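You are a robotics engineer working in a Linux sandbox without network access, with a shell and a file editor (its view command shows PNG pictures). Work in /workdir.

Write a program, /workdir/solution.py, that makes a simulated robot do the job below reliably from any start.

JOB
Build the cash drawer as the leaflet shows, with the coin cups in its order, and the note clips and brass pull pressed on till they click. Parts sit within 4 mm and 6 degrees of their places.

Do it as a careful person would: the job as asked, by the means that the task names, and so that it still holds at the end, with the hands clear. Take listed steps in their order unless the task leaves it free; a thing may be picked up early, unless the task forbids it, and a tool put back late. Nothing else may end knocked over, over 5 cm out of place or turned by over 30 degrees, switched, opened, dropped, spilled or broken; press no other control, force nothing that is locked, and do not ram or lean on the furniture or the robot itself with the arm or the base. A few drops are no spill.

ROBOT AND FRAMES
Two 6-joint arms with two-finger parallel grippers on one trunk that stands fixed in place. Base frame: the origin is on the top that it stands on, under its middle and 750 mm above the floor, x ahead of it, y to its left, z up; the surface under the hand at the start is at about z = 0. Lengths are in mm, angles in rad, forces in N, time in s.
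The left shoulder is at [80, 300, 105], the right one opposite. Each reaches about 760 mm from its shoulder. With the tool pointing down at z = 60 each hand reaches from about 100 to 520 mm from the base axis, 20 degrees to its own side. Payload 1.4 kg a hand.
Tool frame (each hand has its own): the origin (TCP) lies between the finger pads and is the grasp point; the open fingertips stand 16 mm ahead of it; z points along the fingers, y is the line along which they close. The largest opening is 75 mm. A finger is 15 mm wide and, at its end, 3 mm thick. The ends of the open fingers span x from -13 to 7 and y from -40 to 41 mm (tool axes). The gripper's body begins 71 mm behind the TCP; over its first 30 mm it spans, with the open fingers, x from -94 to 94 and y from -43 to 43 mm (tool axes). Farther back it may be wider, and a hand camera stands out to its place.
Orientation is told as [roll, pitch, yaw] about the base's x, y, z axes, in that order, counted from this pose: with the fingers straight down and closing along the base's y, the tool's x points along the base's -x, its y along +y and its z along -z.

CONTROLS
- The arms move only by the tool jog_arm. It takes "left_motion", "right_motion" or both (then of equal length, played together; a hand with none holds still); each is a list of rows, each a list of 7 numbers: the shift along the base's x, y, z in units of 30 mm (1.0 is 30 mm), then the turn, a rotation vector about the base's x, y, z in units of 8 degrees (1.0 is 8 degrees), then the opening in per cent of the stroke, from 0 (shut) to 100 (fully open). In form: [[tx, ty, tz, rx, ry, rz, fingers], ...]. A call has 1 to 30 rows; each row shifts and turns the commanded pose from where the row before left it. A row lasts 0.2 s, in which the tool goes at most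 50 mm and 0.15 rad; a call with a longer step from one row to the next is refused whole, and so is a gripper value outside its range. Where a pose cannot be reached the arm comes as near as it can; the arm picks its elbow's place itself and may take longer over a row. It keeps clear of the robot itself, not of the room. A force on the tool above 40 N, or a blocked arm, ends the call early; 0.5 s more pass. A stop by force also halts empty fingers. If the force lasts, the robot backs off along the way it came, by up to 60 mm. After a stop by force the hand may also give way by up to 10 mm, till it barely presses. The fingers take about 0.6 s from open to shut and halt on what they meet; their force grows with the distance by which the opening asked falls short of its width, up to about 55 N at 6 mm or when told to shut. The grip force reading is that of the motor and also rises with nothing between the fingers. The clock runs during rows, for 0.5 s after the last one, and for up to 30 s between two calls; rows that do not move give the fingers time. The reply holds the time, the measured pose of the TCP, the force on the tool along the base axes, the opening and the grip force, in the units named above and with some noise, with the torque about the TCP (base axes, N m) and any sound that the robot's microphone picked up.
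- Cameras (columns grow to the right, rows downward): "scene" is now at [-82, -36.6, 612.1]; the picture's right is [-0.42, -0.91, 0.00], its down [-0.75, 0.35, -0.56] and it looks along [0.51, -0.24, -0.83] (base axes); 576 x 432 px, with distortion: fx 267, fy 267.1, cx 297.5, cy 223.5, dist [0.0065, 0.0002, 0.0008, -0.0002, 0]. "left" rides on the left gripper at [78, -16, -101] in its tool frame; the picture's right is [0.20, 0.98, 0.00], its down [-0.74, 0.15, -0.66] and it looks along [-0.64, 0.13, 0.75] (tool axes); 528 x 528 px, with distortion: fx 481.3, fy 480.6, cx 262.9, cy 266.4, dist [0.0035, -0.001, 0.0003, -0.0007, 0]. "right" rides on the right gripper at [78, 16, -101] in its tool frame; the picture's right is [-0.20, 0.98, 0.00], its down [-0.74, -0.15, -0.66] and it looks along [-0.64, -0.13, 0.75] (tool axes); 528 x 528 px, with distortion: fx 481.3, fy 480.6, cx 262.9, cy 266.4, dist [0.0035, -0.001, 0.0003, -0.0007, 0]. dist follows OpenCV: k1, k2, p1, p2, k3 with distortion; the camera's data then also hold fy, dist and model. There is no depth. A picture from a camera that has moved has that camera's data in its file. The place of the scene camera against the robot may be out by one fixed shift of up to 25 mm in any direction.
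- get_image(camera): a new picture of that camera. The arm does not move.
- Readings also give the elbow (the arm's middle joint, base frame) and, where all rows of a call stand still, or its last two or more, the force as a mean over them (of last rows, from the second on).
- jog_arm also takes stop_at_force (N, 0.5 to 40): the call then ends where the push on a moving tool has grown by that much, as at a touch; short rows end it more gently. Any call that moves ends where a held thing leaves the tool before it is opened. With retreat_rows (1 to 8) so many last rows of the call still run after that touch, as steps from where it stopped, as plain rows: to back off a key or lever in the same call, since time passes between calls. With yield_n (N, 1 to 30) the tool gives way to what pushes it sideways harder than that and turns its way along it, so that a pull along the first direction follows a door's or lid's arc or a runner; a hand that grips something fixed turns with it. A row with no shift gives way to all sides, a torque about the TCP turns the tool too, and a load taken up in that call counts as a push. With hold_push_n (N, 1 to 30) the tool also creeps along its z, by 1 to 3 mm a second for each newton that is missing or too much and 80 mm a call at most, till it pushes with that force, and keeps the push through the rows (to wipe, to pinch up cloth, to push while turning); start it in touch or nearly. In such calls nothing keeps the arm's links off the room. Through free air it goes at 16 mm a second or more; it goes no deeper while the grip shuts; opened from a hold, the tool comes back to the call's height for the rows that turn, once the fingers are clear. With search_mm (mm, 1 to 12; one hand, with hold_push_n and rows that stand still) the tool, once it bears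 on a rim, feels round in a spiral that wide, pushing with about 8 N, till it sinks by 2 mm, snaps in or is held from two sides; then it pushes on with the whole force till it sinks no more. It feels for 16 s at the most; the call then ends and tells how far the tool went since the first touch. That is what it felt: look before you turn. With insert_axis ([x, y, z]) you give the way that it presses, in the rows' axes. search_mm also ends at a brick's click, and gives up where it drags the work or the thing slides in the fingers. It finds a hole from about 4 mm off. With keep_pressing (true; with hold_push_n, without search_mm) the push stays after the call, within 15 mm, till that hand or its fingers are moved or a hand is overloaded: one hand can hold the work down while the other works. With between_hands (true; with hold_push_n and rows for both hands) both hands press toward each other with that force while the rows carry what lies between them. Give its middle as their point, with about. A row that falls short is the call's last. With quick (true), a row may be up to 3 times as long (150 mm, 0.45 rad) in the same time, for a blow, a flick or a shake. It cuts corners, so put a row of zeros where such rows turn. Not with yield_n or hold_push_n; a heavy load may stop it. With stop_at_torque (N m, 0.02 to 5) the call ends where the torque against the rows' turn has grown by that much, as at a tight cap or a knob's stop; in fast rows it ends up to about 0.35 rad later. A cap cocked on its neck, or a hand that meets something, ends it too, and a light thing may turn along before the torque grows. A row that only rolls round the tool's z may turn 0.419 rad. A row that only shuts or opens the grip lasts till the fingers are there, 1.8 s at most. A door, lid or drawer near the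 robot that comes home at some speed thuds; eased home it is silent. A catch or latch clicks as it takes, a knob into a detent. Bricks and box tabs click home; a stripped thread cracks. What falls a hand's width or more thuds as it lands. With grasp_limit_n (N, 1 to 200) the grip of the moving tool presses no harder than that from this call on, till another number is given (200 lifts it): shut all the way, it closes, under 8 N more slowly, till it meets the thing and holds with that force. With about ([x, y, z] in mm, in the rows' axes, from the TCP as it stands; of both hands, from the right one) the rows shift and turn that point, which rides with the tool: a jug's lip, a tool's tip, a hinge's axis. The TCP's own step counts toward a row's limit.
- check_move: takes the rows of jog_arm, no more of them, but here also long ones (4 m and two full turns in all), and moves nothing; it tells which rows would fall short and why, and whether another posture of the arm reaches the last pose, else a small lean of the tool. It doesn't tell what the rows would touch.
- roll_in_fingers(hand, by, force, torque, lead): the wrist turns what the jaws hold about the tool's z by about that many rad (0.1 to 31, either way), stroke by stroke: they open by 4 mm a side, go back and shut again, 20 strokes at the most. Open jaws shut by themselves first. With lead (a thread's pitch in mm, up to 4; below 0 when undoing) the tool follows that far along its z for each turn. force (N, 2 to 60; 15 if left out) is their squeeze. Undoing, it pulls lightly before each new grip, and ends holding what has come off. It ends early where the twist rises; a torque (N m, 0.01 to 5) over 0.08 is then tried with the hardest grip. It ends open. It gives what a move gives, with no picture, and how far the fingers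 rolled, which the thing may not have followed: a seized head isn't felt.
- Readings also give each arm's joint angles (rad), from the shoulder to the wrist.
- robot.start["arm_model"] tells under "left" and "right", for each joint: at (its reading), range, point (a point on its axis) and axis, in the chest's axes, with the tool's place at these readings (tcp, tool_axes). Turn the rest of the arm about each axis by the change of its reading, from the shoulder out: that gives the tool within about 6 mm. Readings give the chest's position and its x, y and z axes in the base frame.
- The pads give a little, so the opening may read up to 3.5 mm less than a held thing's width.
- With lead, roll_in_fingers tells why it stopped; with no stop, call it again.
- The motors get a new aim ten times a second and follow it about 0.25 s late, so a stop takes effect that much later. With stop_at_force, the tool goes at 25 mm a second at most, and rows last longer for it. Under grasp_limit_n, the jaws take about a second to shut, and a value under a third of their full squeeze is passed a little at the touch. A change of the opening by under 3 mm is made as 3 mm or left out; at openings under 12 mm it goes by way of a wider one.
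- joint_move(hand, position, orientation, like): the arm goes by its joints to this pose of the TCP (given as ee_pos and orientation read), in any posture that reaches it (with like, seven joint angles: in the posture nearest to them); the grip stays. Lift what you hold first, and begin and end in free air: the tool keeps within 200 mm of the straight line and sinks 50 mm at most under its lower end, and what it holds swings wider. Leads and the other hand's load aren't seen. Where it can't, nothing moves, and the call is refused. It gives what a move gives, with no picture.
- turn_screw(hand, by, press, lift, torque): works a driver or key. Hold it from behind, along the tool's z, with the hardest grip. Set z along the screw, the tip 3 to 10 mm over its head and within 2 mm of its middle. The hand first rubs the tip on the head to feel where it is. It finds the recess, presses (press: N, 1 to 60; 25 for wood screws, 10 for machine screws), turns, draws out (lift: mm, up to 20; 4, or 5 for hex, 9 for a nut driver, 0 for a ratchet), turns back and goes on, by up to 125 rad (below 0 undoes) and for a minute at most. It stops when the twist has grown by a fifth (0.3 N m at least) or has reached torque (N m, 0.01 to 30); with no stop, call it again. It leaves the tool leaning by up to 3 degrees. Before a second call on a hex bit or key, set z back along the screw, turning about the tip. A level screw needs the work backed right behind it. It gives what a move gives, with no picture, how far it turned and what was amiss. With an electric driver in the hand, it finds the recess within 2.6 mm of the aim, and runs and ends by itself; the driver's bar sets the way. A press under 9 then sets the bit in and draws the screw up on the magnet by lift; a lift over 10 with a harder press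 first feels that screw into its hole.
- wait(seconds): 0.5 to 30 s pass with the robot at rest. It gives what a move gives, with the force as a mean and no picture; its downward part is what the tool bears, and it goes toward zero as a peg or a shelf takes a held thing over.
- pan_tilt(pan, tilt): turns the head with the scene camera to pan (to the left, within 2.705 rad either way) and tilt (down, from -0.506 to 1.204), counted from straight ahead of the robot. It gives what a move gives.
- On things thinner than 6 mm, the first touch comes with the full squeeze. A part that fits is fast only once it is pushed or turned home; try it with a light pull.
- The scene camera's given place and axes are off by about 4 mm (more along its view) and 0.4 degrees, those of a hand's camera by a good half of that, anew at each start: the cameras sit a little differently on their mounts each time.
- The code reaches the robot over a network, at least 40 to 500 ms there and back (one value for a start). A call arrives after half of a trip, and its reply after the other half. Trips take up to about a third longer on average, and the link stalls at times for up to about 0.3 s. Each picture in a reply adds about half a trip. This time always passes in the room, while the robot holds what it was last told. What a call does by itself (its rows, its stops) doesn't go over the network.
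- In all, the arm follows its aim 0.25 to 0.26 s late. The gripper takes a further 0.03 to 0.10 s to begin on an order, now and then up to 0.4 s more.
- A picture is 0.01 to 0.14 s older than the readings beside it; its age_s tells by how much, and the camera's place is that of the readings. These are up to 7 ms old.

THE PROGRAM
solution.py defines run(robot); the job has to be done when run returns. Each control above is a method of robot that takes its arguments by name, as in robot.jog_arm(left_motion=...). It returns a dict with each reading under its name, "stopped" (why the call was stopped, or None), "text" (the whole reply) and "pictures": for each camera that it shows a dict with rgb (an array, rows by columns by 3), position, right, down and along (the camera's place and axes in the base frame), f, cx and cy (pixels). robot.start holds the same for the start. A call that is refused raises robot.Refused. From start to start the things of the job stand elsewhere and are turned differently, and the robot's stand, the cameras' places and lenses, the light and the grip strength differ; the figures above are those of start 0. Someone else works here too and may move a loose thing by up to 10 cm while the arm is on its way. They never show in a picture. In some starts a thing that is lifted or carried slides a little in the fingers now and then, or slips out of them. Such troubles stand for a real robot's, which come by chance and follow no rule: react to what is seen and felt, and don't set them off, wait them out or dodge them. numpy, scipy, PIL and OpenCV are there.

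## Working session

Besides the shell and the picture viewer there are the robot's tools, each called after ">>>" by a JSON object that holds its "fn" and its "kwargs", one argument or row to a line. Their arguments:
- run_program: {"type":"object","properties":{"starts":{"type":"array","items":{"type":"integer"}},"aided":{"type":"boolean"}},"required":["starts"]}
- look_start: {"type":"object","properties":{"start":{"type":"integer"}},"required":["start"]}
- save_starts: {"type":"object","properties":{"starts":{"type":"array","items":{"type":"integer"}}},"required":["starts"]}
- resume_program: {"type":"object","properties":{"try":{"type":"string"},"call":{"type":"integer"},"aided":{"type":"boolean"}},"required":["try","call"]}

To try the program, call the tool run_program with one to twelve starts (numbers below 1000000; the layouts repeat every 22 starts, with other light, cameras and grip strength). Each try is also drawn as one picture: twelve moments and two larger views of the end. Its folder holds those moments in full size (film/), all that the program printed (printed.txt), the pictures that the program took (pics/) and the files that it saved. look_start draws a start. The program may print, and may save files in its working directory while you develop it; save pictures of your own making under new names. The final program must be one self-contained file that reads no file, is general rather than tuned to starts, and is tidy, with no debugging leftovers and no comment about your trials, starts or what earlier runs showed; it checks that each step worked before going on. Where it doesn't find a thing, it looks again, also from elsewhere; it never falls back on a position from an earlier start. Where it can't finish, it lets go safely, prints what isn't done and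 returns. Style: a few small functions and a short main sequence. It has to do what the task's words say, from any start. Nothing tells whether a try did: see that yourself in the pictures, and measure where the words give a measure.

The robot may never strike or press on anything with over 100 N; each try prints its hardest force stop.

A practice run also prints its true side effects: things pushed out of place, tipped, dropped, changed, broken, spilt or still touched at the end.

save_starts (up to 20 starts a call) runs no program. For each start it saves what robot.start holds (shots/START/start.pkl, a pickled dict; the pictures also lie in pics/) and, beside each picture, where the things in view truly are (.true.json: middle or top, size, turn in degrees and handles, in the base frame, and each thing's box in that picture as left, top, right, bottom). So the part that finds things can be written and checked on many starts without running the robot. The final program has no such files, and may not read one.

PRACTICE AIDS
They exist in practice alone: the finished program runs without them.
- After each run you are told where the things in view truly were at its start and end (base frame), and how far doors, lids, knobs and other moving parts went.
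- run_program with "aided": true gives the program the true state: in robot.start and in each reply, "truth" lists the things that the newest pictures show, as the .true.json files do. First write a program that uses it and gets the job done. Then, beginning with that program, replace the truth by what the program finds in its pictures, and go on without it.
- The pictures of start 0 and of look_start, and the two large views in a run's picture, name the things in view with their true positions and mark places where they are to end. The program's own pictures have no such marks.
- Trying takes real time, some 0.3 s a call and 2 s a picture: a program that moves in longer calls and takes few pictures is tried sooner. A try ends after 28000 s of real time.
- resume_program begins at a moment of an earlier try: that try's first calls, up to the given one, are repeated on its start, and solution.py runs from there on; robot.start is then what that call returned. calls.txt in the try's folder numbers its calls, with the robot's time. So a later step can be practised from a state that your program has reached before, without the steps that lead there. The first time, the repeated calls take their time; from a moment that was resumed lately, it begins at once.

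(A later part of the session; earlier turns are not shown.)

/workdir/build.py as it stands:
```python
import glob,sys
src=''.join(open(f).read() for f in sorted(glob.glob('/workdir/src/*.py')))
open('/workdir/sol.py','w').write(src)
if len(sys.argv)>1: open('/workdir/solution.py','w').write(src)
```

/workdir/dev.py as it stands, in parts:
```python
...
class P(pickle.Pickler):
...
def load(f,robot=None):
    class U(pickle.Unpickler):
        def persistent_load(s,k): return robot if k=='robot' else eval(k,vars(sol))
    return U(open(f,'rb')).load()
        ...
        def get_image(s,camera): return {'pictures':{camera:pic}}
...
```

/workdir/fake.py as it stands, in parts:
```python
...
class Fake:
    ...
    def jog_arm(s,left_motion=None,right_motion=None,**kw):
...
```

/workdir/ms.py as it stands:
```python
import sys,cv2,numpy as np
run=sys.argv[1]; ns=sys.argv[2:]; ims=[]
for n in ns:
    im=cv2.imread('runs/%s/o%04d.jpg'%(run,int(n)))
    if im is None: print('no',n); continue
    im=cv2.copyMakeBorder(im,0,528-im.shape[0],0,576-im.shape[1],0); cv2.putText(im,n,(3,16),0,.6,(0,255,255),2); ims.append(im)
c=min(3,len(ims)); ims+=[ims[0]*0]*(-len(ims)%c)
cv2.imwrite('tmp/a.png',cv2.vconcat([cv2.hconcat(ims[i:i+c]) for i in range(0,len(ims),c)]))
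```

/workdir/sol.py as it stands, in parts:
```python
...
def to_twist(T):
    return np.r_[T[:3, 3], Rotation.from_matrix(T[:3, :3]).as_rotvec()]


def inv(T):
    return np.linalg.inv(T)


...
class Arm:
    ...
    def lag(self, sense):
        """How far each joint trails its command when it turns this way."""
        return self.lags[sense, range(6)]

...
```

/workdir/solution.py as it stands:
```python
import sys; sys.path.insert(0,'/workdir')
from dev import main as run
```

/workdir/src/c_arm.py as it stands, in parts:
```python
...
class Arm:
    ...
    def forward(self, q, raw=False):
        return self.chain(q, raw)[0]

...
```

View /workdir/tmp/a.png

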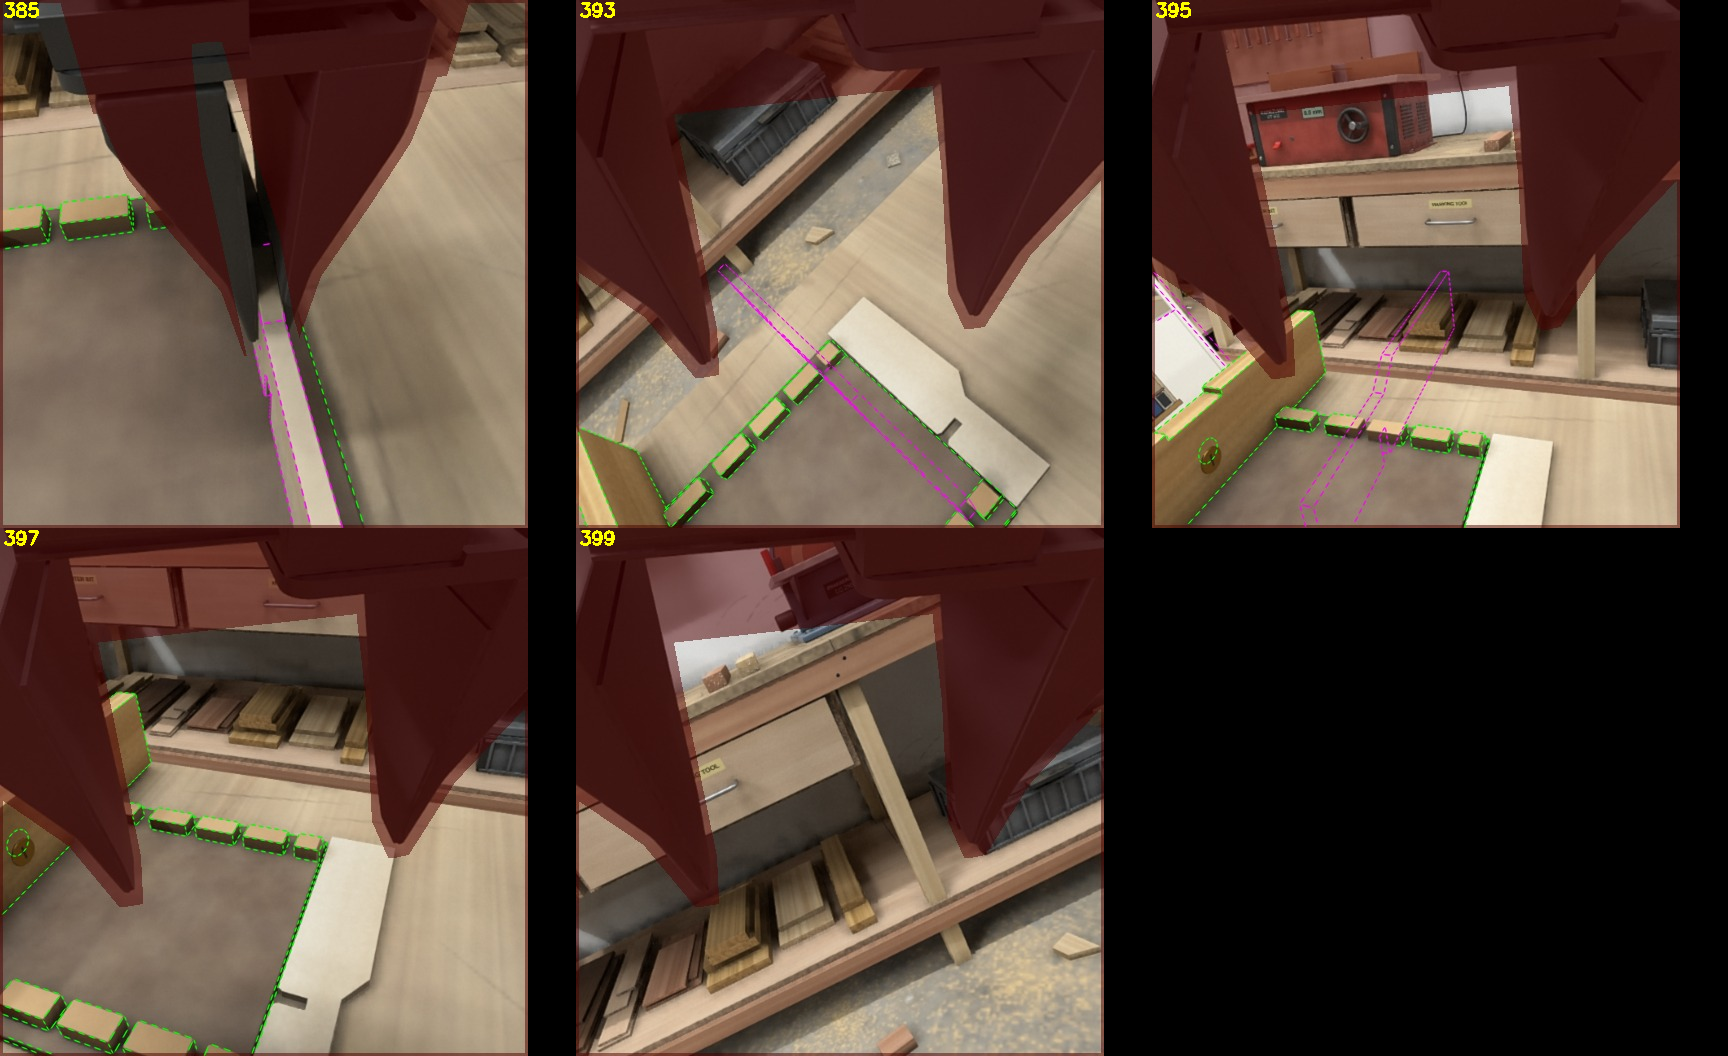

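```bash
cd /workdir && grep -l "left the tool\|slipped out" runs/*/log.txt; grep -h -B0 "left the tool\|slipped out" runs/*/log.txt | grep -v "^ \|^TRAVEL" | cut -c1-100; ls runs | wc -l; ls runs | tr '\n' ' '; cat runs/035_start40/printed.txt | tail -5; ls runs/035_start40 | grep -v "pkl\|jpg"
```

```text
runs/035_start36/log.txt
runs/035_start40/log.txt
--
--
--
divider: the right arm was stopped: stopped in row 4 (right hand): the held thing left the tool; the
69
002_start1 003_start3 004_start3 005_start3 006_start1 007_start0 007_start3 008_start3 009_start3 010_start3 011_start3 012_start3 013_start3 014_start0 014_start3 015_start0 016_start0 017_start0 018_start0 019_start0 020_start0 021_start0 022_start0 023_start0 024_start0 025_start0 025_start1 025_start11 025_start12 025_start13 025_start14 025_start17 025_start18 025_start2 025_start6 026_start1 026_start13 026_start6 026_start7 026_start8 027_start0 027_start3 027_start5 027_start6 028_start5 029_start3 029_start5 030_start1 030_start11 030_start14 030_start18 030_start2 030_start3 030_start6 030_start8 031_start5 032_start5 033_start18 034_start18 035_start23 035_start24 035_start25 035_start28 035_start30 035_start33 035_start34 035_start36 035_start4 035_start40 Not fitted: divider, oak front, red cup, green cup, blue cup, yellow cup, black cup, white cup, note clip, note clip, note clip, brass pull
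END t=13673 calls=4294 real=13714 cpu=3552

calls.txt
film
film.png
log.txt
pics
printed.txt
solution.py
```

```bash
cd /workdir && grep -v "^  fit\|^   step\|^   slide" runs/035_start34/log.txt | awk '/\[468\]/{f=1} f' | awk 'NR<=400' | grep "in hand" | awk '{print $3,$4,$5,$6,$8,$9,$10,"off",$12,$13,$14,$16,$17,$18}' | awk 'NR<8 || NR%5==0' | head -70
```

```text
[468] (-2.0 -0.2 1.2 0.01 -1.47 0.03) off (-2.1 1.2 15.0 -1.31 0.69 0.85)
[470] (-2.0 -0.2 1.1 0.02 -1.49 0.07) off (2.4 5.5 73.8 0.09 0.13 0.68)
[472] (-2.0 -0.2 1.1 0.02 -1.48 0.08) off (2.5 4.5 63.4 -0.12 -0.20 0.63)
[477] (-1.9 -0.2 1.1 0.01 -1.57 0.07) off (3.4 0.7 56.6 0.02 -0.95 -0.20)
[481] (-1.9 -0.2 1.1 0.00 -1.61 0.08) off (3.4 -0.1 47.5 -0.63 0.45 -0.25)
[483] (-2.0 -0.2 1.2 0.01 -1.48 0.10) off (3.2 0.1 44.9 -0.41 0.50 -0.28)
[486] (-2.1 -0.2 1.2 0.00 -1.41 0.11) off (3.1 0.3 36.7 -0.50 1.20 -0.32)
[492] (-2.1 -0.2 1.3 -0.06 -1.53 0.14) off (2.9 0.9 27.3 -0.22 0.37 -0.32)
[507] (-2.2 -0.2 1.4 -0.49 -2.41 -0.05) off (2.8 0.6 11.6 -0.77 0.16 -0.07)
[529] (-2.3 -0.2 1.3 -0.83 -5.23 -0.23) off (3.7 1.0 12.4 -1.28 -0.57 -0.11)
[552] (-2.1 -0.2 1.4 -0.63 -7.09 -0.16) off (2.9 1.4 22.6 -2.12 0.84 -0.18)
[577] (-1.8 -0.2 1.7 0.00 -4.67 0.27) off (3.8 0.5 49.8 -1.51 0.29 -0.27)
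[603] (-1.9 -0.2 1.8 0.05 -4.49 0.20) off (6.6 5.9 69.1 -0.29 -0.46 0.03)
[647] (-3.9 -0.1 -2.2 -0.11 -1.19 -0.02) off (0.6 -0.4 57.7 -0.06 -0.66 0.03)
[664] (-9.1 -0.1 -1.7 -0.24 -3.52 -0.35) off (7.2 0.1 54.5 0.28 -1.86 -0.12)
[679] (-8.6 -0.1 -3.4 -0.22 -7.70 -0.70) off (6.3 2.3 63.9 -0.21 -1.73 -0.19)
[693] (-8.8 -0.1 -2.9 -0.27 -8.02 -0.84) off (-7.3 8.2 33.2 -0.23 0.22 -0.53)
[711] (-8.7 -0.1 -3.1 -0.31 -8.01 -0.82) off (-7.8 8.4 34.1 -0.01 -0.82 0.41)
[736] (-8.6 -0.0 -3.3 -0.28 -8.20 -0.84) off (-10.9 8.0 35.2 -0.10 -1.49 0.10)
[761] (-8.5 -0.0 -3.1 -0.29 -7.80 -0.80) off (-18.2 -1.3 25.1 -0.13 -0.10 0.11)
[776] (-8.7 -0.1 -3.0 -0.27 -7.44 -0.76) off (-19.4 -0.2 17.2 -0.83 -0.88 -0.05)
[799] (-8.6 -0.1 -3.1 -0.27 -7.57 -0.74) off (-20.2 -0.2 17.8 -0.74 -0.79 -0.27)
[822] (-8.9 -0.1 -2.8 -0.24 -6.98 -0.70) off (-19.6 0.3 17.2 -1.64 -0.44 0.26)
[846] (-8.1 -0.0 -3.2 -0.24 -8.08 -0.81) off (-20.4 1.1 18.4 -1.36 -1.31 0.24)
[864] (-8.6 -0.0 -3.1 -0.25 -7.56 -0.72) off (-0.7 3.2 50.4 -0.14 -0.38 -0.66)
[874] (-8.5 -0.0 -2.8 -0.33 -7.19 -0.78) off (-3.7 1.0 16.4 -0.26 1.08 0.26)
[896] (-8.6 -0.0 -2.8 -0.59 -6.09 -0.73) off (-1.8 0.9 17.5 -0.54 -0.35 0.15)
[918] (-8.7 -0.0 -2.6 -0.83 -6.23 -0.85) off (-0.8 1.1 18.7 -0.39 -0.36 0.22)
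[943] (-8.9 -0.1 -2.0 -0.73 -6.31 -0.77) off (-1.1 0.7 17.7 -0.28 -0.76 0.07)
[968] (-7.7 -0.0 -3.0 -0.88 -7.53 -0.86) off (-1.1 1.2 20.4 -0.55 -0.30 0.26)
[980] (-7.4 -0.0 -3.1 -0.21 -10.20 -0.89) off (-3.3 0.7 39.9 -0.40 0.54 -0.41)
[990] (-7.8 -0.0 -2.7 -0.29 -10.14 -0.96) off (-5.7 0.4 18.9 -0.33 1.31 -0.15)
[1010] (-7.6 -0.0 -3.3 -0.25 -10.25 -0.95) off (-6.0 0.8 18.2 -0.98 -0.18 0.10)
[1035] (-7.7 -0.0 -2.8 -0.26 -9.89 -0.97) off (-6.2 0.9 18.1 -1.53 -0.32 0.13)
[1060] (-7.4 -0.0 -3.5 -0.32 -9.79 -0.93) off (-5.6 1.1 18.8 -1.10 -0.23 0.68)
[1085] (-7.5 -0.0 -3.6 -0.47 -8.77 -0.82) off (-3.8 0.9 18.2 -1.11 -0.34 0.03)
```

```bash
cd /workdir && grep -n -B8 -A6 "left the tool\|slipped out" runs/035_start36/log.txt | cut -c1-200; grep -c "pop\|thud" runs/035_*/log.txt; python ms.py 035_start34 248 479 507 552 577 603
```

```text
882-  meeting grasp 8 None 0s
883-  meeting grasp 6 None 0s
884-  meeting grasp 4 None 0s
885-  meeting grasp 0 None 0s
886-  meeting grasp 2 None 0s
887-  meeting grasp 10 None 0s
888-note clip: the hands cannot meet
889-RECOVER [818] [('left', 6.7, True), ('right', 75.0, False)]
890:   [821] stopped in row 11 (left hand): the held thing left the tool; the commanded pose is now the measured one
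891-FOLLOW FAILED from [0.64 0.47 1.32 1.15 1.6  0.1 ] to [ 0.82 -0.37  2.41  1.14  1.28 -1.6 ] at [ 0.71  0.09  1.72  1.24  1.47 -0.64] cmd [ 0.71  0.09  1.72  1.24  1.47 -0.64] (281.2 113.0 126.8 | 
892:TRAVEL FAILED the left arm was stopped: stopped in row 11 (left hand): the held thing left the tool; the commanded pose is now the measured one [821] left [ 0.71  0.09  1.72  1.24  1.47 -0.64] (28
893-locate note clip [825]
894-  fit 827 cam 0.8mm 0.37deg 0.5s jig 0.80/31, case 0.69/52, clip ho 0.80/61, back bo 0.78/50, divider 0.72/29, divider 0.72/8, oak fro 0.82/43, yellow  0.70/1, note cl 0.79/49, note cl 0.77/19
895-  fit 827 cam 0.0mm 0.00deg 0.2s note cl 0.32/66
896-  fit 827 cam 0.0mm 0.00deg 0.1s note cl 0.33/68
897-  fit 827 cam 0.0mm 0.00deg 0.1s note cl 0.39/65
898-  fit 829 cam 0.6mm 0.37deg 0.6s jig 0.77/37, case 0.77/31, clip ho 0.79/63, back bo 0.60/4, note cl 0.76/39, note cl 0.81/28, brass p 0.80/32
runs/035_start23/log.txt:0
runs/035_start24/log.txt:0
runs/035_start25/log.txt:0
runs/035_start28/log.txt:0
runs/035_start30/log.txt:0
runs/035_start33/log.txt:0
runs/035_start34/log.txt:0
runs/035_start36/log.txt:0
runs/035_start4/log.txt:0
runs/035_start40/log.txt:0
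no 479[ WARN:0@0.009] global loadsave.cpp:275 findDecoder imread_('runs/035_start34/o0479.jpg'): can't open/read file: check file path/integrity
```

View /workdir/tmp/a.png

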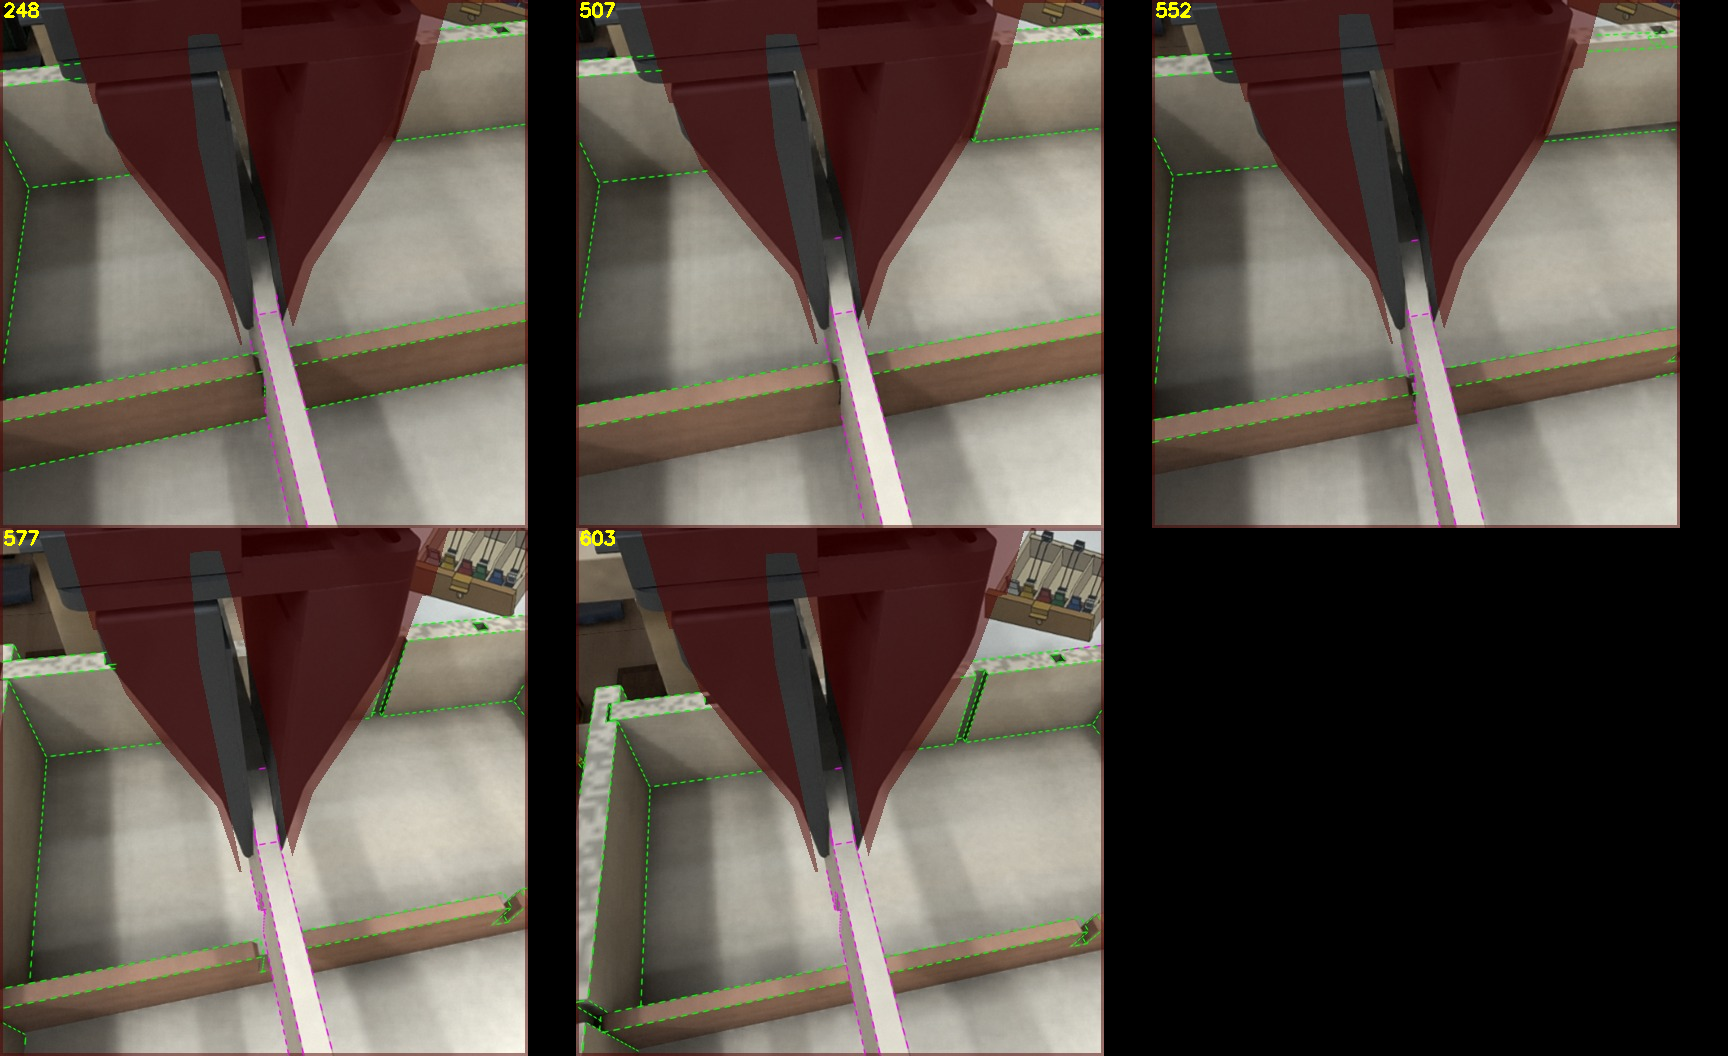

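```bash
cd /workdir && grep -v "^  fit\|in hand" runs/035_start34/log.txt | awk '/WORKED to 16.3/{f=1} f' | head -75 | cut -c1-170
```

```text
   WORKED to 16.3 [468] (-2.1 1.2 15.0 | -1.31 0.69 0.85)
   step [477] [-0.8  0. ] top 58.2 (3.4 0.7 56.6 | 0.02 -0.95 -0.20) F 5 1 2
   slide [479] [1.7 0. ] -> [ 2.13 -0.42 56.75] F -1 -1 -1
   step [481] [ 2.13 -0.42] top 48.3 (3.4 -0.1 47.5 | -0.63 0.45 -0.25) F -2 -0 1
   step [483] [ 3.37 -0.1 ] top 45.7 (3.2 0.1 44.9 | -0.41 0.50 -0.28) F 3 2 2
   slide [484] [ 5.87 -0.1 ] -> [ 3.77 -0.31 42.29] F -8 -1 -3
   step [486] [ 3.77 -0.31] top 38.8 (3.1 0.3 36.7 | -0.50 1.20 -0.32) F 6 1 2
   step [488] [3.04 0.31] top 34.8 (3.0 0.8 33.6 | -0.34 0.68 -0.31) F 6 -1 2
   step [490] [3.04 0.31] top 31.4 (2.9 0.8 30.5 | -0.31 0.52 -0.32) F 4 0 2
   step [492] [3.04 0.31] top 27.9 (2.9 0.9 27.3 | -0.22 0.37 -0.32) F 5 1 2
   step [494] [3.04 0.31] top 26.4 (3.1 -0.1 25.5 | -0.39 0.47 -0.39) F -2 -1 3
   slide [495] [5.54 0.31] -> [ 2.6   1.16 22.98] F -8 -5 -2
   step [497] [2.6  1.16] top 19.2 (2.7 0.9 17.4 | -0.54 1.07 -0.26) F 5 1 1
   step [499] [2.64 0.86] top 16.3 (2.7 1.2 15.5 | -0.34 0.48 -0.35) F 4 -0 2
   slide [500] [5.14 0.86] -> [ 3.    0.15 15.84] F -9 -4 1
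   step [502] [3.   0.15] top 13.4 (2.8 0.8 12.3 | -0.49 0.67 -0.14) F 6 1 1
   slide [505] [0.14 0.86] -> [ 0.93  0.34 13.75] F 2 -1 1
   step [507] [0.93 0.34] top 11.9 (2.8 0.6 11.6 | -0.77 0.16 -0.07) F 6 0 2
   step [509] [2.8  0.59] top 10.5 (3.0 0.7 9.8 | -0.78 0.36 -0.05) F -5 -1 4
   slide [512] [5.3  0.59] -> [ 3.75  0.47 13.36] F -1 -1 2
   step [514] [3.75 0.47] top 10.6 (2.7 0.7 9.1 | -0.82 0.88 -0.18) F 5 0 1
   slide [517] [0.3  0.59] -> [ 0.85  0.98 11.36] F -0 -2 0
   step [519] [0.85 0.98] top 9.7 (3.0 1.1 9.5 | -0.94 0.09 -0.22) F 6 1 2
   slide [522] [1.6  3.09] -> [ 2.42  1.83 10.12] F -5 -5 -1
   step [524] [2.42 1.83] top 10.2 (3.7 1.3 10.0 | -1.44 -0.09 -0.17) F -1 -1 3
   slide [527] [ 1.6  -1.91] -> [ 2.34 -0.28 11.18] F -2 -0 -1
   step [529] [ 2.34 -0.28] top 13.4 (3.7 1.0 12.4 | -1.28 -0.57 -0.11) F 2 0 2
   slide [532] [ 3.2  -1.91] -> [ 3.41 -0.67 13.32] F -4 -0 -1
   step [534] [ 3.41 -0.67] top 14.8 (3.2 1.3 13.6 | -1.05 0.69 -0.18) F -1 -0 6
   slide [535] [3.2  3.09] -> [ 2.59  2.99 20.04] F -9 -7 1
   step [537] [2.59 2.99] top 18.5 (2.1 1.5 16.4 | -1.59 1.20 -0.18) F 5 -0 1
   slide [540] [5.3  1.99] -> [ 2.75  1.52 24.77] F 1 -1 3
   step [542] [2.75 1.52] top 21.7 (2.3 1.5 18.8 | -2.14 1.60 -0.32) F 6 0 1
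   slide [545] [-0.2   1.99] -> [ 0.83  1.56 24.17] F -1 -3 0
   step [547] [0.83 1.56] top 21.3 (2.8 1.3 19.0 | -2.54 1.26 -0.29) F 6 0 1
   slide [550] [-0.2  -0.81] -> [ 1.09  0.55 25.84] F 3 -2 2
   step [552] [1.09 0.55] top 24.1 (2.9 1.4 22.6 | -2.12 0.84 -0.18) F 6 1 1
   slide [555] [ 5.8  -0.81] -> [ 3.92  0.28 31.87] F 1 1 3
   step [557] [3.92 0.28] top 30.3 (3.2 2.1 27.3 | -1.84 1.70 -0.62) F 6 1 1
   slide [560] [6.8  0.59] -> [ 4.15  2.06 40.45] F 2 1 3
   step [562] [4.15 2.06] top 40.5 (3.2 3.4 33.4 | -1.59 4.17 -1.66) F 6 2 -0
   slide [565] [-1.2   0.59] -> [ 0.95  2.49 43.48] F 5 1 1
   step [567] [0.95 2.49] top 42.4 (3.0 3.4 40.2 | -1.55 1.27 -1.55) F 6 0 0
   slide [570] [0.88 4.59] -> [ 1.55  5.01 43.95] F -2 -2 -1
   step [572] [1.55 5.01] top 44.8 (3.0 3.4 43.2 | -2.60 0.85 -1.40) F 5 0 2
   slide [575] [ 0.88 -3.41] -> [ 1.26 -2.94 48.17] F -2 1 -0
   step [577] [ 1.26 -2.94] top 50.4 (3.8 0.5 49.8 | -1.51 0.29 -0.27) F 5 1 3
   slide [580] [ 3.44 -3.41] -> [ 4.4  -3.86 55.15] F -0 -1 1
   step [582] [ 4.4  -3.86] top 56.4 (12.0 4.6 54.6 | 0.16 -1.09 -0.08) F 5 3 1
   slide [585] [3.44 4.59] -> [-0.14  3.96 58.61] F 4 2 2
   step [587] [-0.14  3.96] top 56.4 (7.4 11.3 55.6 | -0.16 -0.49 -0.03) F 6 3 1
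   slide [590] [6.8  2.83] -> [ 9.51  2.21 63.48] F -0 1 1
   step [592] [9.51 2.21] top 64.5 (15.9 11.8 63.1 | -0.05 -0.86 0.18) F 0 2 3
   slide [596] [-2.    2.83] -> [-5.59  2.03 66.58] F 6 2 2
   step [598] [-5.59  2.03] top 65.0 (2.6 8.2 64.3 | -0.27 -0.37 -0.08) F 6 1 2
   slide [601] [-2.   -1.65] -> [-1.25 -4.71 70.  ] F 4 2 2
   step [603] [-1.25 -4.71] top 69.9 (6.6 5.9 69.1 | -0.29 -0.46 0.03) F 6 4 2
   slide [606] [ 7.6  -1.65] -> [ 2.82 -4.85 78.62] F 4 2 1
   step [608] [ 2.82 -4.85] top 78.2 (10.5 4.8 77.7 | -0.43 -0.34 0.01) F 6 3 2
   WORKED to 78.2 [608] (10.5 4.8 77.7 | -0.43 -0.34 0.01)
divider: it does not go in
RECOVER [608] [('left', 74.9, False), ('right', 5.4, True)]
FOLLOW FAILED from [1.34 0.25 1.88 1.1  1.53 0.37] to [1.34 0.22 1.67 1.34 1.53 0.37] at [1.32 0.25 1.58 1.37 1.53 0.35] cmd [1.33 0.19 1.66 1.34 1.53 0.36] (116.1 -16.9 
FOLLOW FAILED from [1.31 0.29 1.48 1.42 1.53 0.35] to [1.31 0.29 1.48 1.42 1.53 0.35] at [1.3  0.33 1.39 1.46 1.53 0.35] cmd [1.31 0.29 1.48 1.42 1.53 0.35] (126.7 5.2 13
locate divider [619]
FOLLOW FAILED from [1.3  0.33 1.39 1.46 1.53 0.35] to [ 1.41 -0.04  1.72  1.46  1.56  0.41] at [1.38 0.01 1.64 1.49 1.56 0.39] cmd [ 1.41 -0.07  1.74  1.44  1.57  0.43] (
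TRAVEL FAILED the right arm was held back [620] right [1.38 0.01 1.64 1.49 1.56 0.39] (93.0 -63.3 167.4 | 179.96 0.59 -120.52) -> [ 1.41 -0.04  1.72  1.46  1.56  0.41] (8
divider: the right arm was held back
RECOVER [620] [('left', 74.9, False), ('right', 29.2, False)]
locate divider [624]
LOCATED divider [626] (108.8 -29.3 23.0 | -0.53 -0.01 58.81)
LEG divider  right grasp 12 tilt 1 skew 0 -> home tilt 0 0s
 hold [640] width 5.4 (0.7 0.8 1.2 | -0.08 -0.25 0.08)
   step [652] [-0.8  0. ] top 57.0 (3.6 -0.3 54.3 | -0.06 -1.60 -0.36) F 2 -0 6
   slide [653] [1.7 0. ] -> [ 2.41  0.5  56.95] F 6 1 3
```

```bash
cd /workdir && sed -n '468,484p' runs/035_start34/calls.txt | cut -c1-400
```

```text
468 1020.7 s get_image
469 1027.0 s jog_arm
470 1027.3 s get_image
471 1031.1 s jog_arm
472 1031.5 s get_image
473 1033.4 s jog_arm
474 1034.6 s jog_arm
475 1035.8 s jog_arm
476 1038.1 s jog_arm
477 1038.3 s get_image
478 1040.8 s jog_arm
479 1042.7 s jog_arm
480 1044.6 s jog_arm
481 1044.9 s get_image
482 1048.0 s jog_arm
483 1048.3 s get_image
484 1051.0 s jog_arm
```

```bash
cd /workdir && cat > x13.py <<'E'
from dev import *
import glob
run=sys.argv[1]; lo,hi=int(sys.argv[2]),int(sys.argv[3])
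for f in sorted(glob.glob('runs/%s/v*.pkl'%run)):
    n=int(f[-8:-4])
    if lo<=n<=hi:
        w,arm,pic=load(f,None)
        if arm is None: continue
        d=to_twist(arm.forward(arm.command,raw=True)@inv(arm.forward(arm.q,raw=True)))
        print(n,arm.side,'cmd-q',np.round((arm.command-arm.q)*1000).astype(int),'less lag',np.round((arm.command-arm.q-arm.lag(arm.sense))*1000).astype(int),'xyz',(arm.forward(arm.command,raw=True)-arm.forward(arm.q,raw=True))[:3,3],'F',arm.force,'q',arm.q)
E
python x13.py 035_start34 225 610 | awk 'NR<14 || NR%3==0'
```

```text
230 right cmd-q [ -3 -29  -7   0  -1  -1] less lag [ -3 -11   6  -7  -1  -1] xyz [ 0.95 -2.77 12.43] F [-0.8  1.6 -2.8] q [-0.94  0.62  1.24  1.3   1.57  0.68]
233 right cmd-q [ -4 -24  15 -10   9  -8] less lag [ 1 -3  1  0 -3  3] xyz [-0.93 -3.2   2.12] F [5.8 1.7 1.8] q [0.25 0.16 1.69 1.31 1.56 0.29]
235 right cmd-q [ -2  -2  15 -11 -13   8] less lag [-2 -2  1  0 -2 -6] xyz [-1.61  1.58 -3.  ] F [2.1 0.7 1.4] q [0.25 0.16 1.74 1.26 1.55 0.3 ]
238 right cmd-q [ 1 13 11 -7 -2 -3] less lag [ 1 -4 -4  4 -2 -3] xyz [-1.7   0.06 -5.74] F [ 0.1 -0.4  2.1] q [0.25 0.17 1.79 1.22 1.55 0.3 ]
240 right cmd-q [  1  15  10  -6  -1 -10] less lag [ 1 -2 -5  5 -1  1] xyz [-1.82 -0.41 -5.88] F [-0.2  2.   2.6] q [0.24 0.17 1.82 1.18 1.55 0.3 ]
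242 right cmd-q [ 0 18 10 -8  0 11] less lag [ 0  1 -4  3  0 -4] xyz [-1.75  0.07 -6.75] F [-0.4  0.   1.7] q [0.25 0.18 1.85 1.14 1.55 0.3 ]
244 right cmd-q [  0  19  10  -7  -3 -10] less lag [ 0  2 -5  4 -3  1] xyz [-2.24 -0.52 -6.78] F [1.  0.5 1.9] q [0.25 0.19 1.87 1.11 1.55 0.3 ]
246 right cmd-q [  0  24  18 -18 -10  -1] less lag [ 0  7  3 -7  1 -1] xyz [ -2.84   1.04 -10.06] F [2.4 0.8 6.9] q [0.25 0.2  1.88 1.1  1.55 0.3 ]
248 right cmd-q [ -1  31  32 -39  -1  -2] less lag [ -1  14  17 -28  -1  -2] xyz [ -2.23  -0.62 -15.51] F [ 2.4  0.8 11. ] q [0.25 0.2  1.88 1.09 1.55 0.3 ]
253 right cmd-q [  0  23  40 -48   2   3] less lag [  0   6  25 -38   2   3] xyz [ -2.12  -0.78 -15.65] F [ 4.1  0.8 11.1] q [0.24 0.21 1.87 1.1  1.54 0.29]
256 right cmd-q [  0  21  41 -45   1  14] less lag [  0   4  27 -34   1   0] xyz [ -3.29  -0.38 -15.12] F [ 4.4 -0.7 11.3] q [0.25 0.2  1.88 1.1  1.54 0.3 ]
260 right cmd-q [  2  26  37 -42  11  -8] less lag [  2   9  22 -31  -1   2] xyz [ -2.57  -2.24 -15.63] F [ 5.2  0.8 12.9] q [0.25 0.19 1.89 1.09 1.55 0.3 ]
263 right cmd-q [ -3  24  39 -44   2 -15] less lag [ -3   7  24 -33   2  -4] xyz [ -2.72  -2.45 -15.53] F [ 2.1  0.8 10.6] q [0.25 0.19 1.89 1.09 1.55 0.3 ]
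273 right cmd-q [ 10   9  35 -42  17   3] less lag [  5   9  21 -31   5   3] xyz [ -1.56  -0.39 -11.21] F [ 5.8 -0.7  9.3] q [0.25 0.19 1.89 1.09 1.55 0.3 ]
285 right cmd-q [  1  33  29 -30  13 -10] less lag [  1  16  14 -19   1   1] xyz [ -3.2   -3.1  -15.16] F [-1.1  0.8  8.9] q [0.25 0.17 1.91 1.08 1.55 0.3 ]
299 right cmd-q [  2  25  37 -37   1 -13] less lag [  2   8  23 -26   1  -2] xyz [ -4.29  -1.25 -15.05] F [ 1.7  0.4 10. ] q [0.25 0.18 1.9  1.08 1.55 0.3 ]
314 right cmd-q [  4  21  41 -47  18  13] less lag [ -2   4  26 -36   6  -1] xyz [ -2.14  -2.1  -15.55] F [ 2.2 -0.3 10.2] q [0.24 0.19 1.89 1.09 1.55 0.3 ]
329 right cmd-q [ -6  19  43 -42 -18  -8] less lag [ -1   2  28 -31  -7   3] xyz [ -4.51  -0.03 -14.59] F [0.7 0.1 7.8] q [0.26 0.18 1.9  1.08 1.56 0.31]
341 right cmd-q [  1 -34   8  -7   9   1] less lag [  1 -11  19 -11  -3   1] xyz [-0.46 -1.5   6.33] F [ 2.4  0.5 -2.8] q [0.25 0.16 1.68 1.32 1.56 0.3 ]
348 right cmd-q [ -5 -18  29 -14  -2 -13] less lag [-1  6 12 -2 -2 -2] xyz [-3.95 -2.67 -2.42] F [4.4 1.5 2.7] q [0.25 0.15 1.79 1.2  1.55 0.3 ]
360 right cmd-q [ -1   6  32 -25 -10 -15] less lag [ -1 -11  15 -12   0  -4] xyz [-3.9  -0.29 -8.91] F [-0.7 -0.7  3. ] q [0.26 0.19 1.81 1.17 1.55 0.31]
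366 right cmd-q [ -3   0  32 -30 -14 -12] less lag [ -3   0  15 -18  -4  -1] xyz [-2.97  0.22 -7.56] F [ 0.4 -0.5  1.4] q [0.26 0.19 1.88 1.1  1.55 0.3 ]
378 right cmd-q [ -6   1  47 -46 -14  -8] less lag [ -1   1  29 -33  -3   3] xyz [ -3.58  -0.49 -11.11] F [5.2 0.1 9. ] q [0.26 0.19 1.88 1.09 1.55 0.3 ]
393 right cmd-q [ -9 -18  41 -46 -12   7] less lag [ -4   6  23 -34  -2  -8] xyz [-0.41 -0.05 -5.43] F [4.1 1.7 5. ] q [0.25 0.19 1.89 1.09 1.55 0.31]
408 right cmd-q [ -9 -12  37 -39 -22 -13] less lag [ -4  12  20 -27 -11  -3] xyz [-1.54  0.33 -5.82] F [4.8 0.6 5. ] q [0.26 0.18 1.9  1.08 1.56 0.31]
423 right cmd-q [-10 -28  46 -52 -17 -12] less lag [ -5  -4  28 -40  -7  -1] xyz [-0.14 -0.37 -4.24] F [4.8 1.1 2.8] q [0.26 0.2  1.87 1.1  1.55 0.31]
438 right cmd-q [-17 -20  45 -46 -23  -3] less lag [-12   4  28 -33 -13  -3] xyz [-1.6  -1.02 -5.75] F [6.  1.7 4.1] q [0.25 0.19 1.89 1.09 1.56 0.3 ]
453 right cmd-q [-15 -28  44 -50 -35 -15] less lag [-10  -4  27 -38 -25  -4] xyz [-0.62  1.16 -3.61] F [6.  1.3 4. ] q [0.27 0.2  1.87 1.1  1.57 0.31]
468 right cmd-q [-20 -29  48 -56 -29 -15] less lag [-15  -5  31 -44 -18  -4] xyz [ 0.38 -1.04 -4.6 ] F [5.2 1.6 3.8] q [0.26 0.21 1.86 1.11 1.56 0.3 ]
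477 right cmd-q [-14 -34  44 -21  -3 -15] less lag [-4 -5 25 -6 -3 -5] xyz [-5.45 -5.28 -1.6 ] F [5.1 1.1 1.5] q [0.25 0.17 1.74 1.24 1.55 0.3 ]
486 right cmd-q [-14 -44  49 -48 -14 -20] less lag [ -5 -15  29 -34  -4  -9] xyz [-0.67 -2.57 -0.84] F [5.6 0.8 1.5] q [0.25 0.21 1.77 1.2  1.55 0.31]
492 right cmd-q [-13 -33  41 -40 -13 -20] less lag [ -3  -4  22 -26  -3  -9] xyz [-0.84 -2.31 -1.61] F [4.8 1.2 2.5] q [0.25 0.21 1.82 1.15 1.55 0.31]
499 right cmd-q [ -3 -40  51 -51 -13 -19] less lag [ -3 -11  31 -37  -2  -8] xyz [-1.55  0.11 -2.19] F [ 4.4 -0.3  1.5] q [0.26 0.23 1.84 1.12 1.55 0.31]
509 right cmd-q [-17   9  52 -55 -25 -20] less lag [ -8  -8  33 -41 -15 -10] xyz [ -3.43  -2.26 -14.68] F [-5.3 -0.9  4.4] q [0.26 0.25 1.85 1.11 1.56 0.31]
524 right cmd-q [-19  -9  64 -67 -35 -28] less lag [ -9  -9  44 -52 -24 -17] xyz [ -3.4   -1.35 -12.62] F [-0.6 -1.1  3.1] q [0.27 0.27 1.81 1.14 1.58 0.33]
537 right cmd-q [-17 -56  68 -70 -26 -22] less lag [ -7 -27  48 -55 -15 -11] xyz [-1.17 -1.46 -2.34] F [ 5.4 -0.1  1.1] q [0.26 0.31 1.75 1.21 1.56 0.33]
552 right cmd-q [-25 -58  73 -66 -38 -34] less lag [-15 -29  53 -51 -27 -24] xyz [-3.08 -2.67 -2.3 ] F [6.1 1.  1. ] q [0.26 0.31 1.72 1.25 1.56 0.33]
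567 right cmd-q [-16 -60  71 -60 -22 -44] less lag [ -7 -31  51 -45 -11 -34] xyz [-3.69 -3.68 -1.4 ] F [5.5 0.4 0. ] q [0.26 0.28 1.69 1.29 1.55 0.34]
582 right cmd-q [-28 -40  69 -34 -12 -33] less lag [-18 -11  50 -19  -1 -22] xyz [-8.07 -9.21 -5.02] F [4.9 2.7 1.4] q [0.25 0.25 1.66 1.29 1.54 0.3 ]
598 right cmd-q [-27 -57  83 -42 -15 -27] less lag [-18 -28  63 -27  -4 -16] xyz [-9.37 -8.6  -3.99] F [5.9 1.4 1.9] q [0.27 0.23 1.65 1.34 1.54 0.32]
```

```bash
cd /workdir && cat > hook.py <<'E'
def _run(robot):
    def jog(rows): return robot.jog_arm(right_motion=[list(map(float,r))+[0] for r in rows])
    def probe(tag):
        jog([[-.5,.3,1,0,0,.5]]*2); r=jog([[.1,-.06,-.2,0,0,-.1]]*10+[[0]*6]*2)
        print(tag,r['right_ee_pos'],r['right_orientation'],r['right_wrist_force'])
    jog([[-1,0,0,0,0,0]]*3)
    probe('first'); probe('again'); probe('again')
    for k in range(15): jog([[.004,0,.004,0,0,0]]*20+[[-.08,0,-.08,0,0,0]])
    probe('tiny rows')
    for k in range(15): jog([[0,0,0,.004,0,.004]]*20+[[0,0,0,-.08,0,-.08]])
    probe('tiny turns')
    for k in range(20): jog([[.02,0,.1,0,0,0]]*3+[[0]*6]); jog([[-.06,0,-.3,0,0,0]])
    probe('many calls')
    for k in range(20): jog([[.02,0,.1,0,0,0]]*3); robot.get_image(camera='right') if k<5 else 0; jog([[-.06,0,-.3,0,0,0],[0]*6])
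    probe('many calls b')
    for k in range(12): jog([[0,0,0,.3,.2,0],[0,0,0,-.3,-.2,0]]*3)
    probe('turns')
    r=jog([[0]*6]); n=0
    while r['right_wrist_force'][2]<10 and n<50: r=jog([[0,0,-.15,0,0,0],[0]*6]); n+=1
    print('touch',n,r['right_ee_pos'],r['right_wrist_force'])
    for k in range(20): jog([[.02,0,.05,0,0,0]]*3+[[0]*6]); r=jog([[-.06,0,-.15,0,0,0],[0]*6])
    print('after',r['right_ee_pos'],r['right_wrist_force'])
    jog([[0,0,.15*n/6,0,0,0]]*6)
    probe('contact')
sol.run=_run
E
python build.py
```

```text
(no output)
```

>>> {"fn": "run_program", "kwargs": {
  "starts": [3]
}}

```text
start 3: the program ran to its end; ended at 347 s after 203 calls; force stops 0; side effects: none; picture: runs/036_start3/film.png
truly, at the start (base frame, mm): notched cross rail middle [346.0, -360.0, 23.0], turned -90.0 degrees; drawer divider middle [270.0, -360.0, 29.0], turned -90.0 degrees; drawer divider middle [308.0, -360.0, 29.0], turned -90.0 degrees; grooved back board middle [388.0, -360.0, 32.0], turned -90.0 degrees; oak drawer front middle [440.0, -360.0, 41.0], turned -90.0 degrees; coin cup middle [323.0, 330.0, 27.0], turned -13.0 degrees; coin cup middle [138.0, 175.0, 27.0], turned 38.0 degrees; coin cup middle [110.0, -30.0, 27.0], turned -17.0 degrees; coin cup middle [201.0, 259.0, 27.0], turned -103.0 degrees; coin cup middle [455.0, 172.0, 27.0], turned 77.0 degrees; coin cup middle [295.0, 215.0, 27.0], turned -43.0 degrees; note clip middle [426.0, 350.0, 34.0], turned -90.0 degrees; note clip middle [426.0, 300.0, 34.0], turned -90.0 degrees; note clip middle [426.0, 250.0, 34.0], turned -90.0 degrees; brass edge pull middle [180.0, 91.0, 9.0], turned 29.0 degrees; yellow plug middle [331.0, 400.0, 7.0], turned -90.0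 degrees
truly, at the end (base frame, mm): notched cross rail middle [346.0, -360.0, 23.0], turned -90.0 degrees; drawer divider middle [270.0, -360.0, 29.0], turned -90.0 degrees; drawer divider middle [309.0, -360.0, 29.0], turned -90.0 degrees; grooved back board middle [388.0, -360.0, 32.0], turned -90.0 degrees; oak drawer front middle [440.0, -360.0, 41.0], turned -90.0 degrees; coin cup middle [323.0, 330.0, 27.0], turned -13.0 degrees; coin cup middle [138.0, 175.0, 27.0], turned 38.0 degrees; coin cup middle [110.0, -30.0, 27.0], turned -17.0 degrees; coin cup middle [201.0, 259.0, 27.0], turned -103.0 degrees; coin cup middle [455.0, 172.0, 27.0], turned 77.0 degrees; coin cup middle [295.0, 215.0, 27.0], turned -43.0 degrees; note clip middle [426.0, 350.0, 34.0], turned -90.0 degrees; note clip middle [426.0, 300.0, 34.0], turned -90.0 degrees; note clip middle [426.0, 250.0, 34.0], turned -90.0 degrees; brass edge pull middle [180.0, 91.0, 9.0], turned 29.0 degrees; yellow plug middle [331.0, 400.0, 7.0], turned -90.0 degrees
contact [306.9, -295.1, 115.3] [0.005, 0.002, -0.024] [-0.8, 0.7, 1.5]
END t=347 calls=203 real=267 cpu=1
```

```bash
cd /workdir && rm hook.py; cat runs/036_start3/log.txt
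```

```text
   [2] right hand out of reach, approached as far as the arm can: row 2 (row 2: joint 4 at its end (1 is at the shoulder); short by 13.0 mm and 0.017 rad)
first [313.3, -297.3, 121.8] [0.012, 0.001, -0.012] [1.0, 0.2, 1.9]
again [313.8, -296.0, 121.9] [0.012, -0.003, -0.012] [0.3, 1.3, 2.3]
again [313.9, -297.2, 120.9] [0.012, 0.002, -0.014] [0.0, 1.3, 2.3]
tiny rows [307.4, -296.5, 114.4] [0.012, 0.007, -0.016] [-1.2, 0.7, 1.3]
tiny turns [306.4, -295.2, 116.0] [0.007, 0.0, -0.023] [0.5, 0.7, 2.2]
many calls [308.4, -297.0, 115.8] [0.005, -0.002, -0.023] [0.2, 0.9, 2.3]
many calls b [308.0, -298.4, 116.1] [0.004, -0.004, -0.023] [0.2, 0.8, 1.4]
turns [307.8, -295.6, 116.3] [0.009, -0.002, -0.026] [-0.1, 0.1, 2.1]
touch 15 [308.2, -295.7, 56.6] [3.5, 0.3, 11.5]
after [308.7, -296.0, 56.5] [2.6, 0.4, 11.4]
contact [306.9, -295.1, 115.3] [0.005, 0.002, -0.024] [-0.8, 0.7, 1.5]
END t=347 calls=203 real=267 cpu=1
```

```bash
cd /workdir && cat > hook.py <<'E'
def _run(robot):
    def jog(rows): return robot.jog_arm(right_motion=[list(map(float,r))+[0] for r in rows])
    def probe(tag):
        jog([[-.5,.3,1,0,0,.5]]); r=jog([[.1,-.06,-.2,0,0,-.1]]*5+[[0]*6]*2)
        print(tag,r['right_ee_pos'],r['right_orientation'],r['right_wrist_force'])
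    U=np.r_[[1/30]*3,[1/np.radians(8)]*3]
    jog([[-1,0,0,0,0,0]]*3)
    probe('first'); probe('again')
    for tag,row in (('.04 .14 .16',[.04,.14,.16,0,0,0]),('-.26 -.54 -1.04',[-.26,-.54,-1.04,0,0,0]),('r .0003 .0014 .0016',[0,0,0,.0003,.0014,.0016]),('r .00004 .00014 .00016',[0,0,0,.00004,.00014,.00016])):
        row=np.array(row)*U
        for k in range(8): jog([row]*29+[-29*row])
        probe(tag)
sol.run=_run
E
```

```text
(no output)
```

>>> {"fn": "run_program", "kwargs": {
  "starts": [3]
}}

```text
start 3: the program ran to its end; ended at 227 s after 45 calls; force stops 0; side effects: none; picture: runs/037_start3/film.png
truly, at the start (base frame, mm): notched cross rail middle [346.0, -360.0, 23.0], turned -90.0 degrees; drawer divider middle [270.0, -360.0, 29.0], turned -90.0 degrees; drawer divider middle [308.0, -360.0, 29.0], turned -90.0 degrees; grooved back board middle [388.0, -360.0, 32.0], turned -90.0 degrees; oak drawer front middle [440.0, -360.0, 41.0], turned -90.0 degrees; coin cup middle [323.0, 330.0, 27.0], turned -13.0 degrees; coin cup middle [138.0, 175.0, 27.0], turned 38.0 degrees; coin cup middle [110.0, -30.0, 27.0], turned -17.0 degrees; coin cup middle [201.0, 259.0, 27.0], turned -103.0 degrees; coin cup middle [455.0, 172.0, 27.0], turned 77.0 degrees; coin cup middle [295.0, 215.0, 27.0], turned -43.0 degrees; note clip middle [426.0, 350.0, 34.0], turned -90.0 degrees; note clip middle [426.0, 300.0, 34.0], turned -90.0 degrees; note clip middle [426.0, 250.0, 34.0], turned -90.0 degrees; brass edge pull middle [180.0, 91.0, 9.0], turned 29.0 degrees; yellow plug middle [331.0, 400.0, 7.0], turned -90.0 degrees
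truly, at the end (base frame, mm): notched cross rail middle [346.0, -360.0, 23.0], turned -90.0 degrees; drawer divider middle [270.0, -360.0, 29.0], turned -90.0 degrees; drawer divider middle [308.0, -360.0, 29.0], turned -90.0 degrees; grooved back board middle [388.0, -360.0, 32.0], turned -90.0 degrees; oak drawer front middle [440.0, -360.0, 41.0], turned -90.0 degrees; coin cup middle [323.0, 330.0, 27.0], turned -13.0 degrees; coin cup middle [138.0, 175.0, 27.0], turned 38.0 degrees; coin cup middle [110.0, -30.0, 27.0], turned -17.0 degrees; coin cup middle [201.0, 259.0, 27.0], turned -103.0 degrees; coin cup middle [455.0, 172.0, 27.0], turned 77.0 degrees; coin cup middle [295.0, 215.0, 27.0], turned -43.0 degrees; note clip middle [426.0, 350.0, 34.0], turned -90.0 degrees; note clip middle [426.0, 300.0, 34.0], turned -90.0 degrees; note clip middle [426.0, 250.0, 34.0], turned -90.0 degrees; brass edge pull middle [180.0, 91.0, 9.0], turned 29.0 degrees; yellow plug middle [331.0, 400.0, 7.0], turned -90.0 degrees
r .00004 .00014 .00016 [288.8, -292.9, 152.9] [0.016, 0.011, 0.005] [0.5, 0.9, 2.1]
END t=227 calls=45 real=151 cpu=0
```

```bash
cd /workdir && rm hook.py; cat runs/037_start3/log.txt
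```

```text
first [307.6, -293.6, 134.2] [0.012, 0.005, 0.005] [1.0, 0.4, 2.0]
again [307.3, -293.4, 133.4] [0.012, 0.005, 0.005] [0.1, 1.4, 2.0]
.04 .14 .16 [298.6, -303.2, 143.9] [0.011, 0.004, 0.007] [0.4, 0.5, 2.7]
-.26 -.54 -1.04 [289.1, -294.0, 152.3] [0.012, 0.005, 0.007] [0.7, 0.1, 1.9]
r .0003 .0014 .0016 [288.7, -294.9, 153.0] [0.019, 0.005, 0.002] [0.0, 1.3, 2.3]
r .00004 .00014 .00016 [288.8, -292.9, 152.9] [0.016, 0.011, 0.005] [0.5, 0.9, 2.1]
END t=227 calls=45 real=151 cpu=0
```

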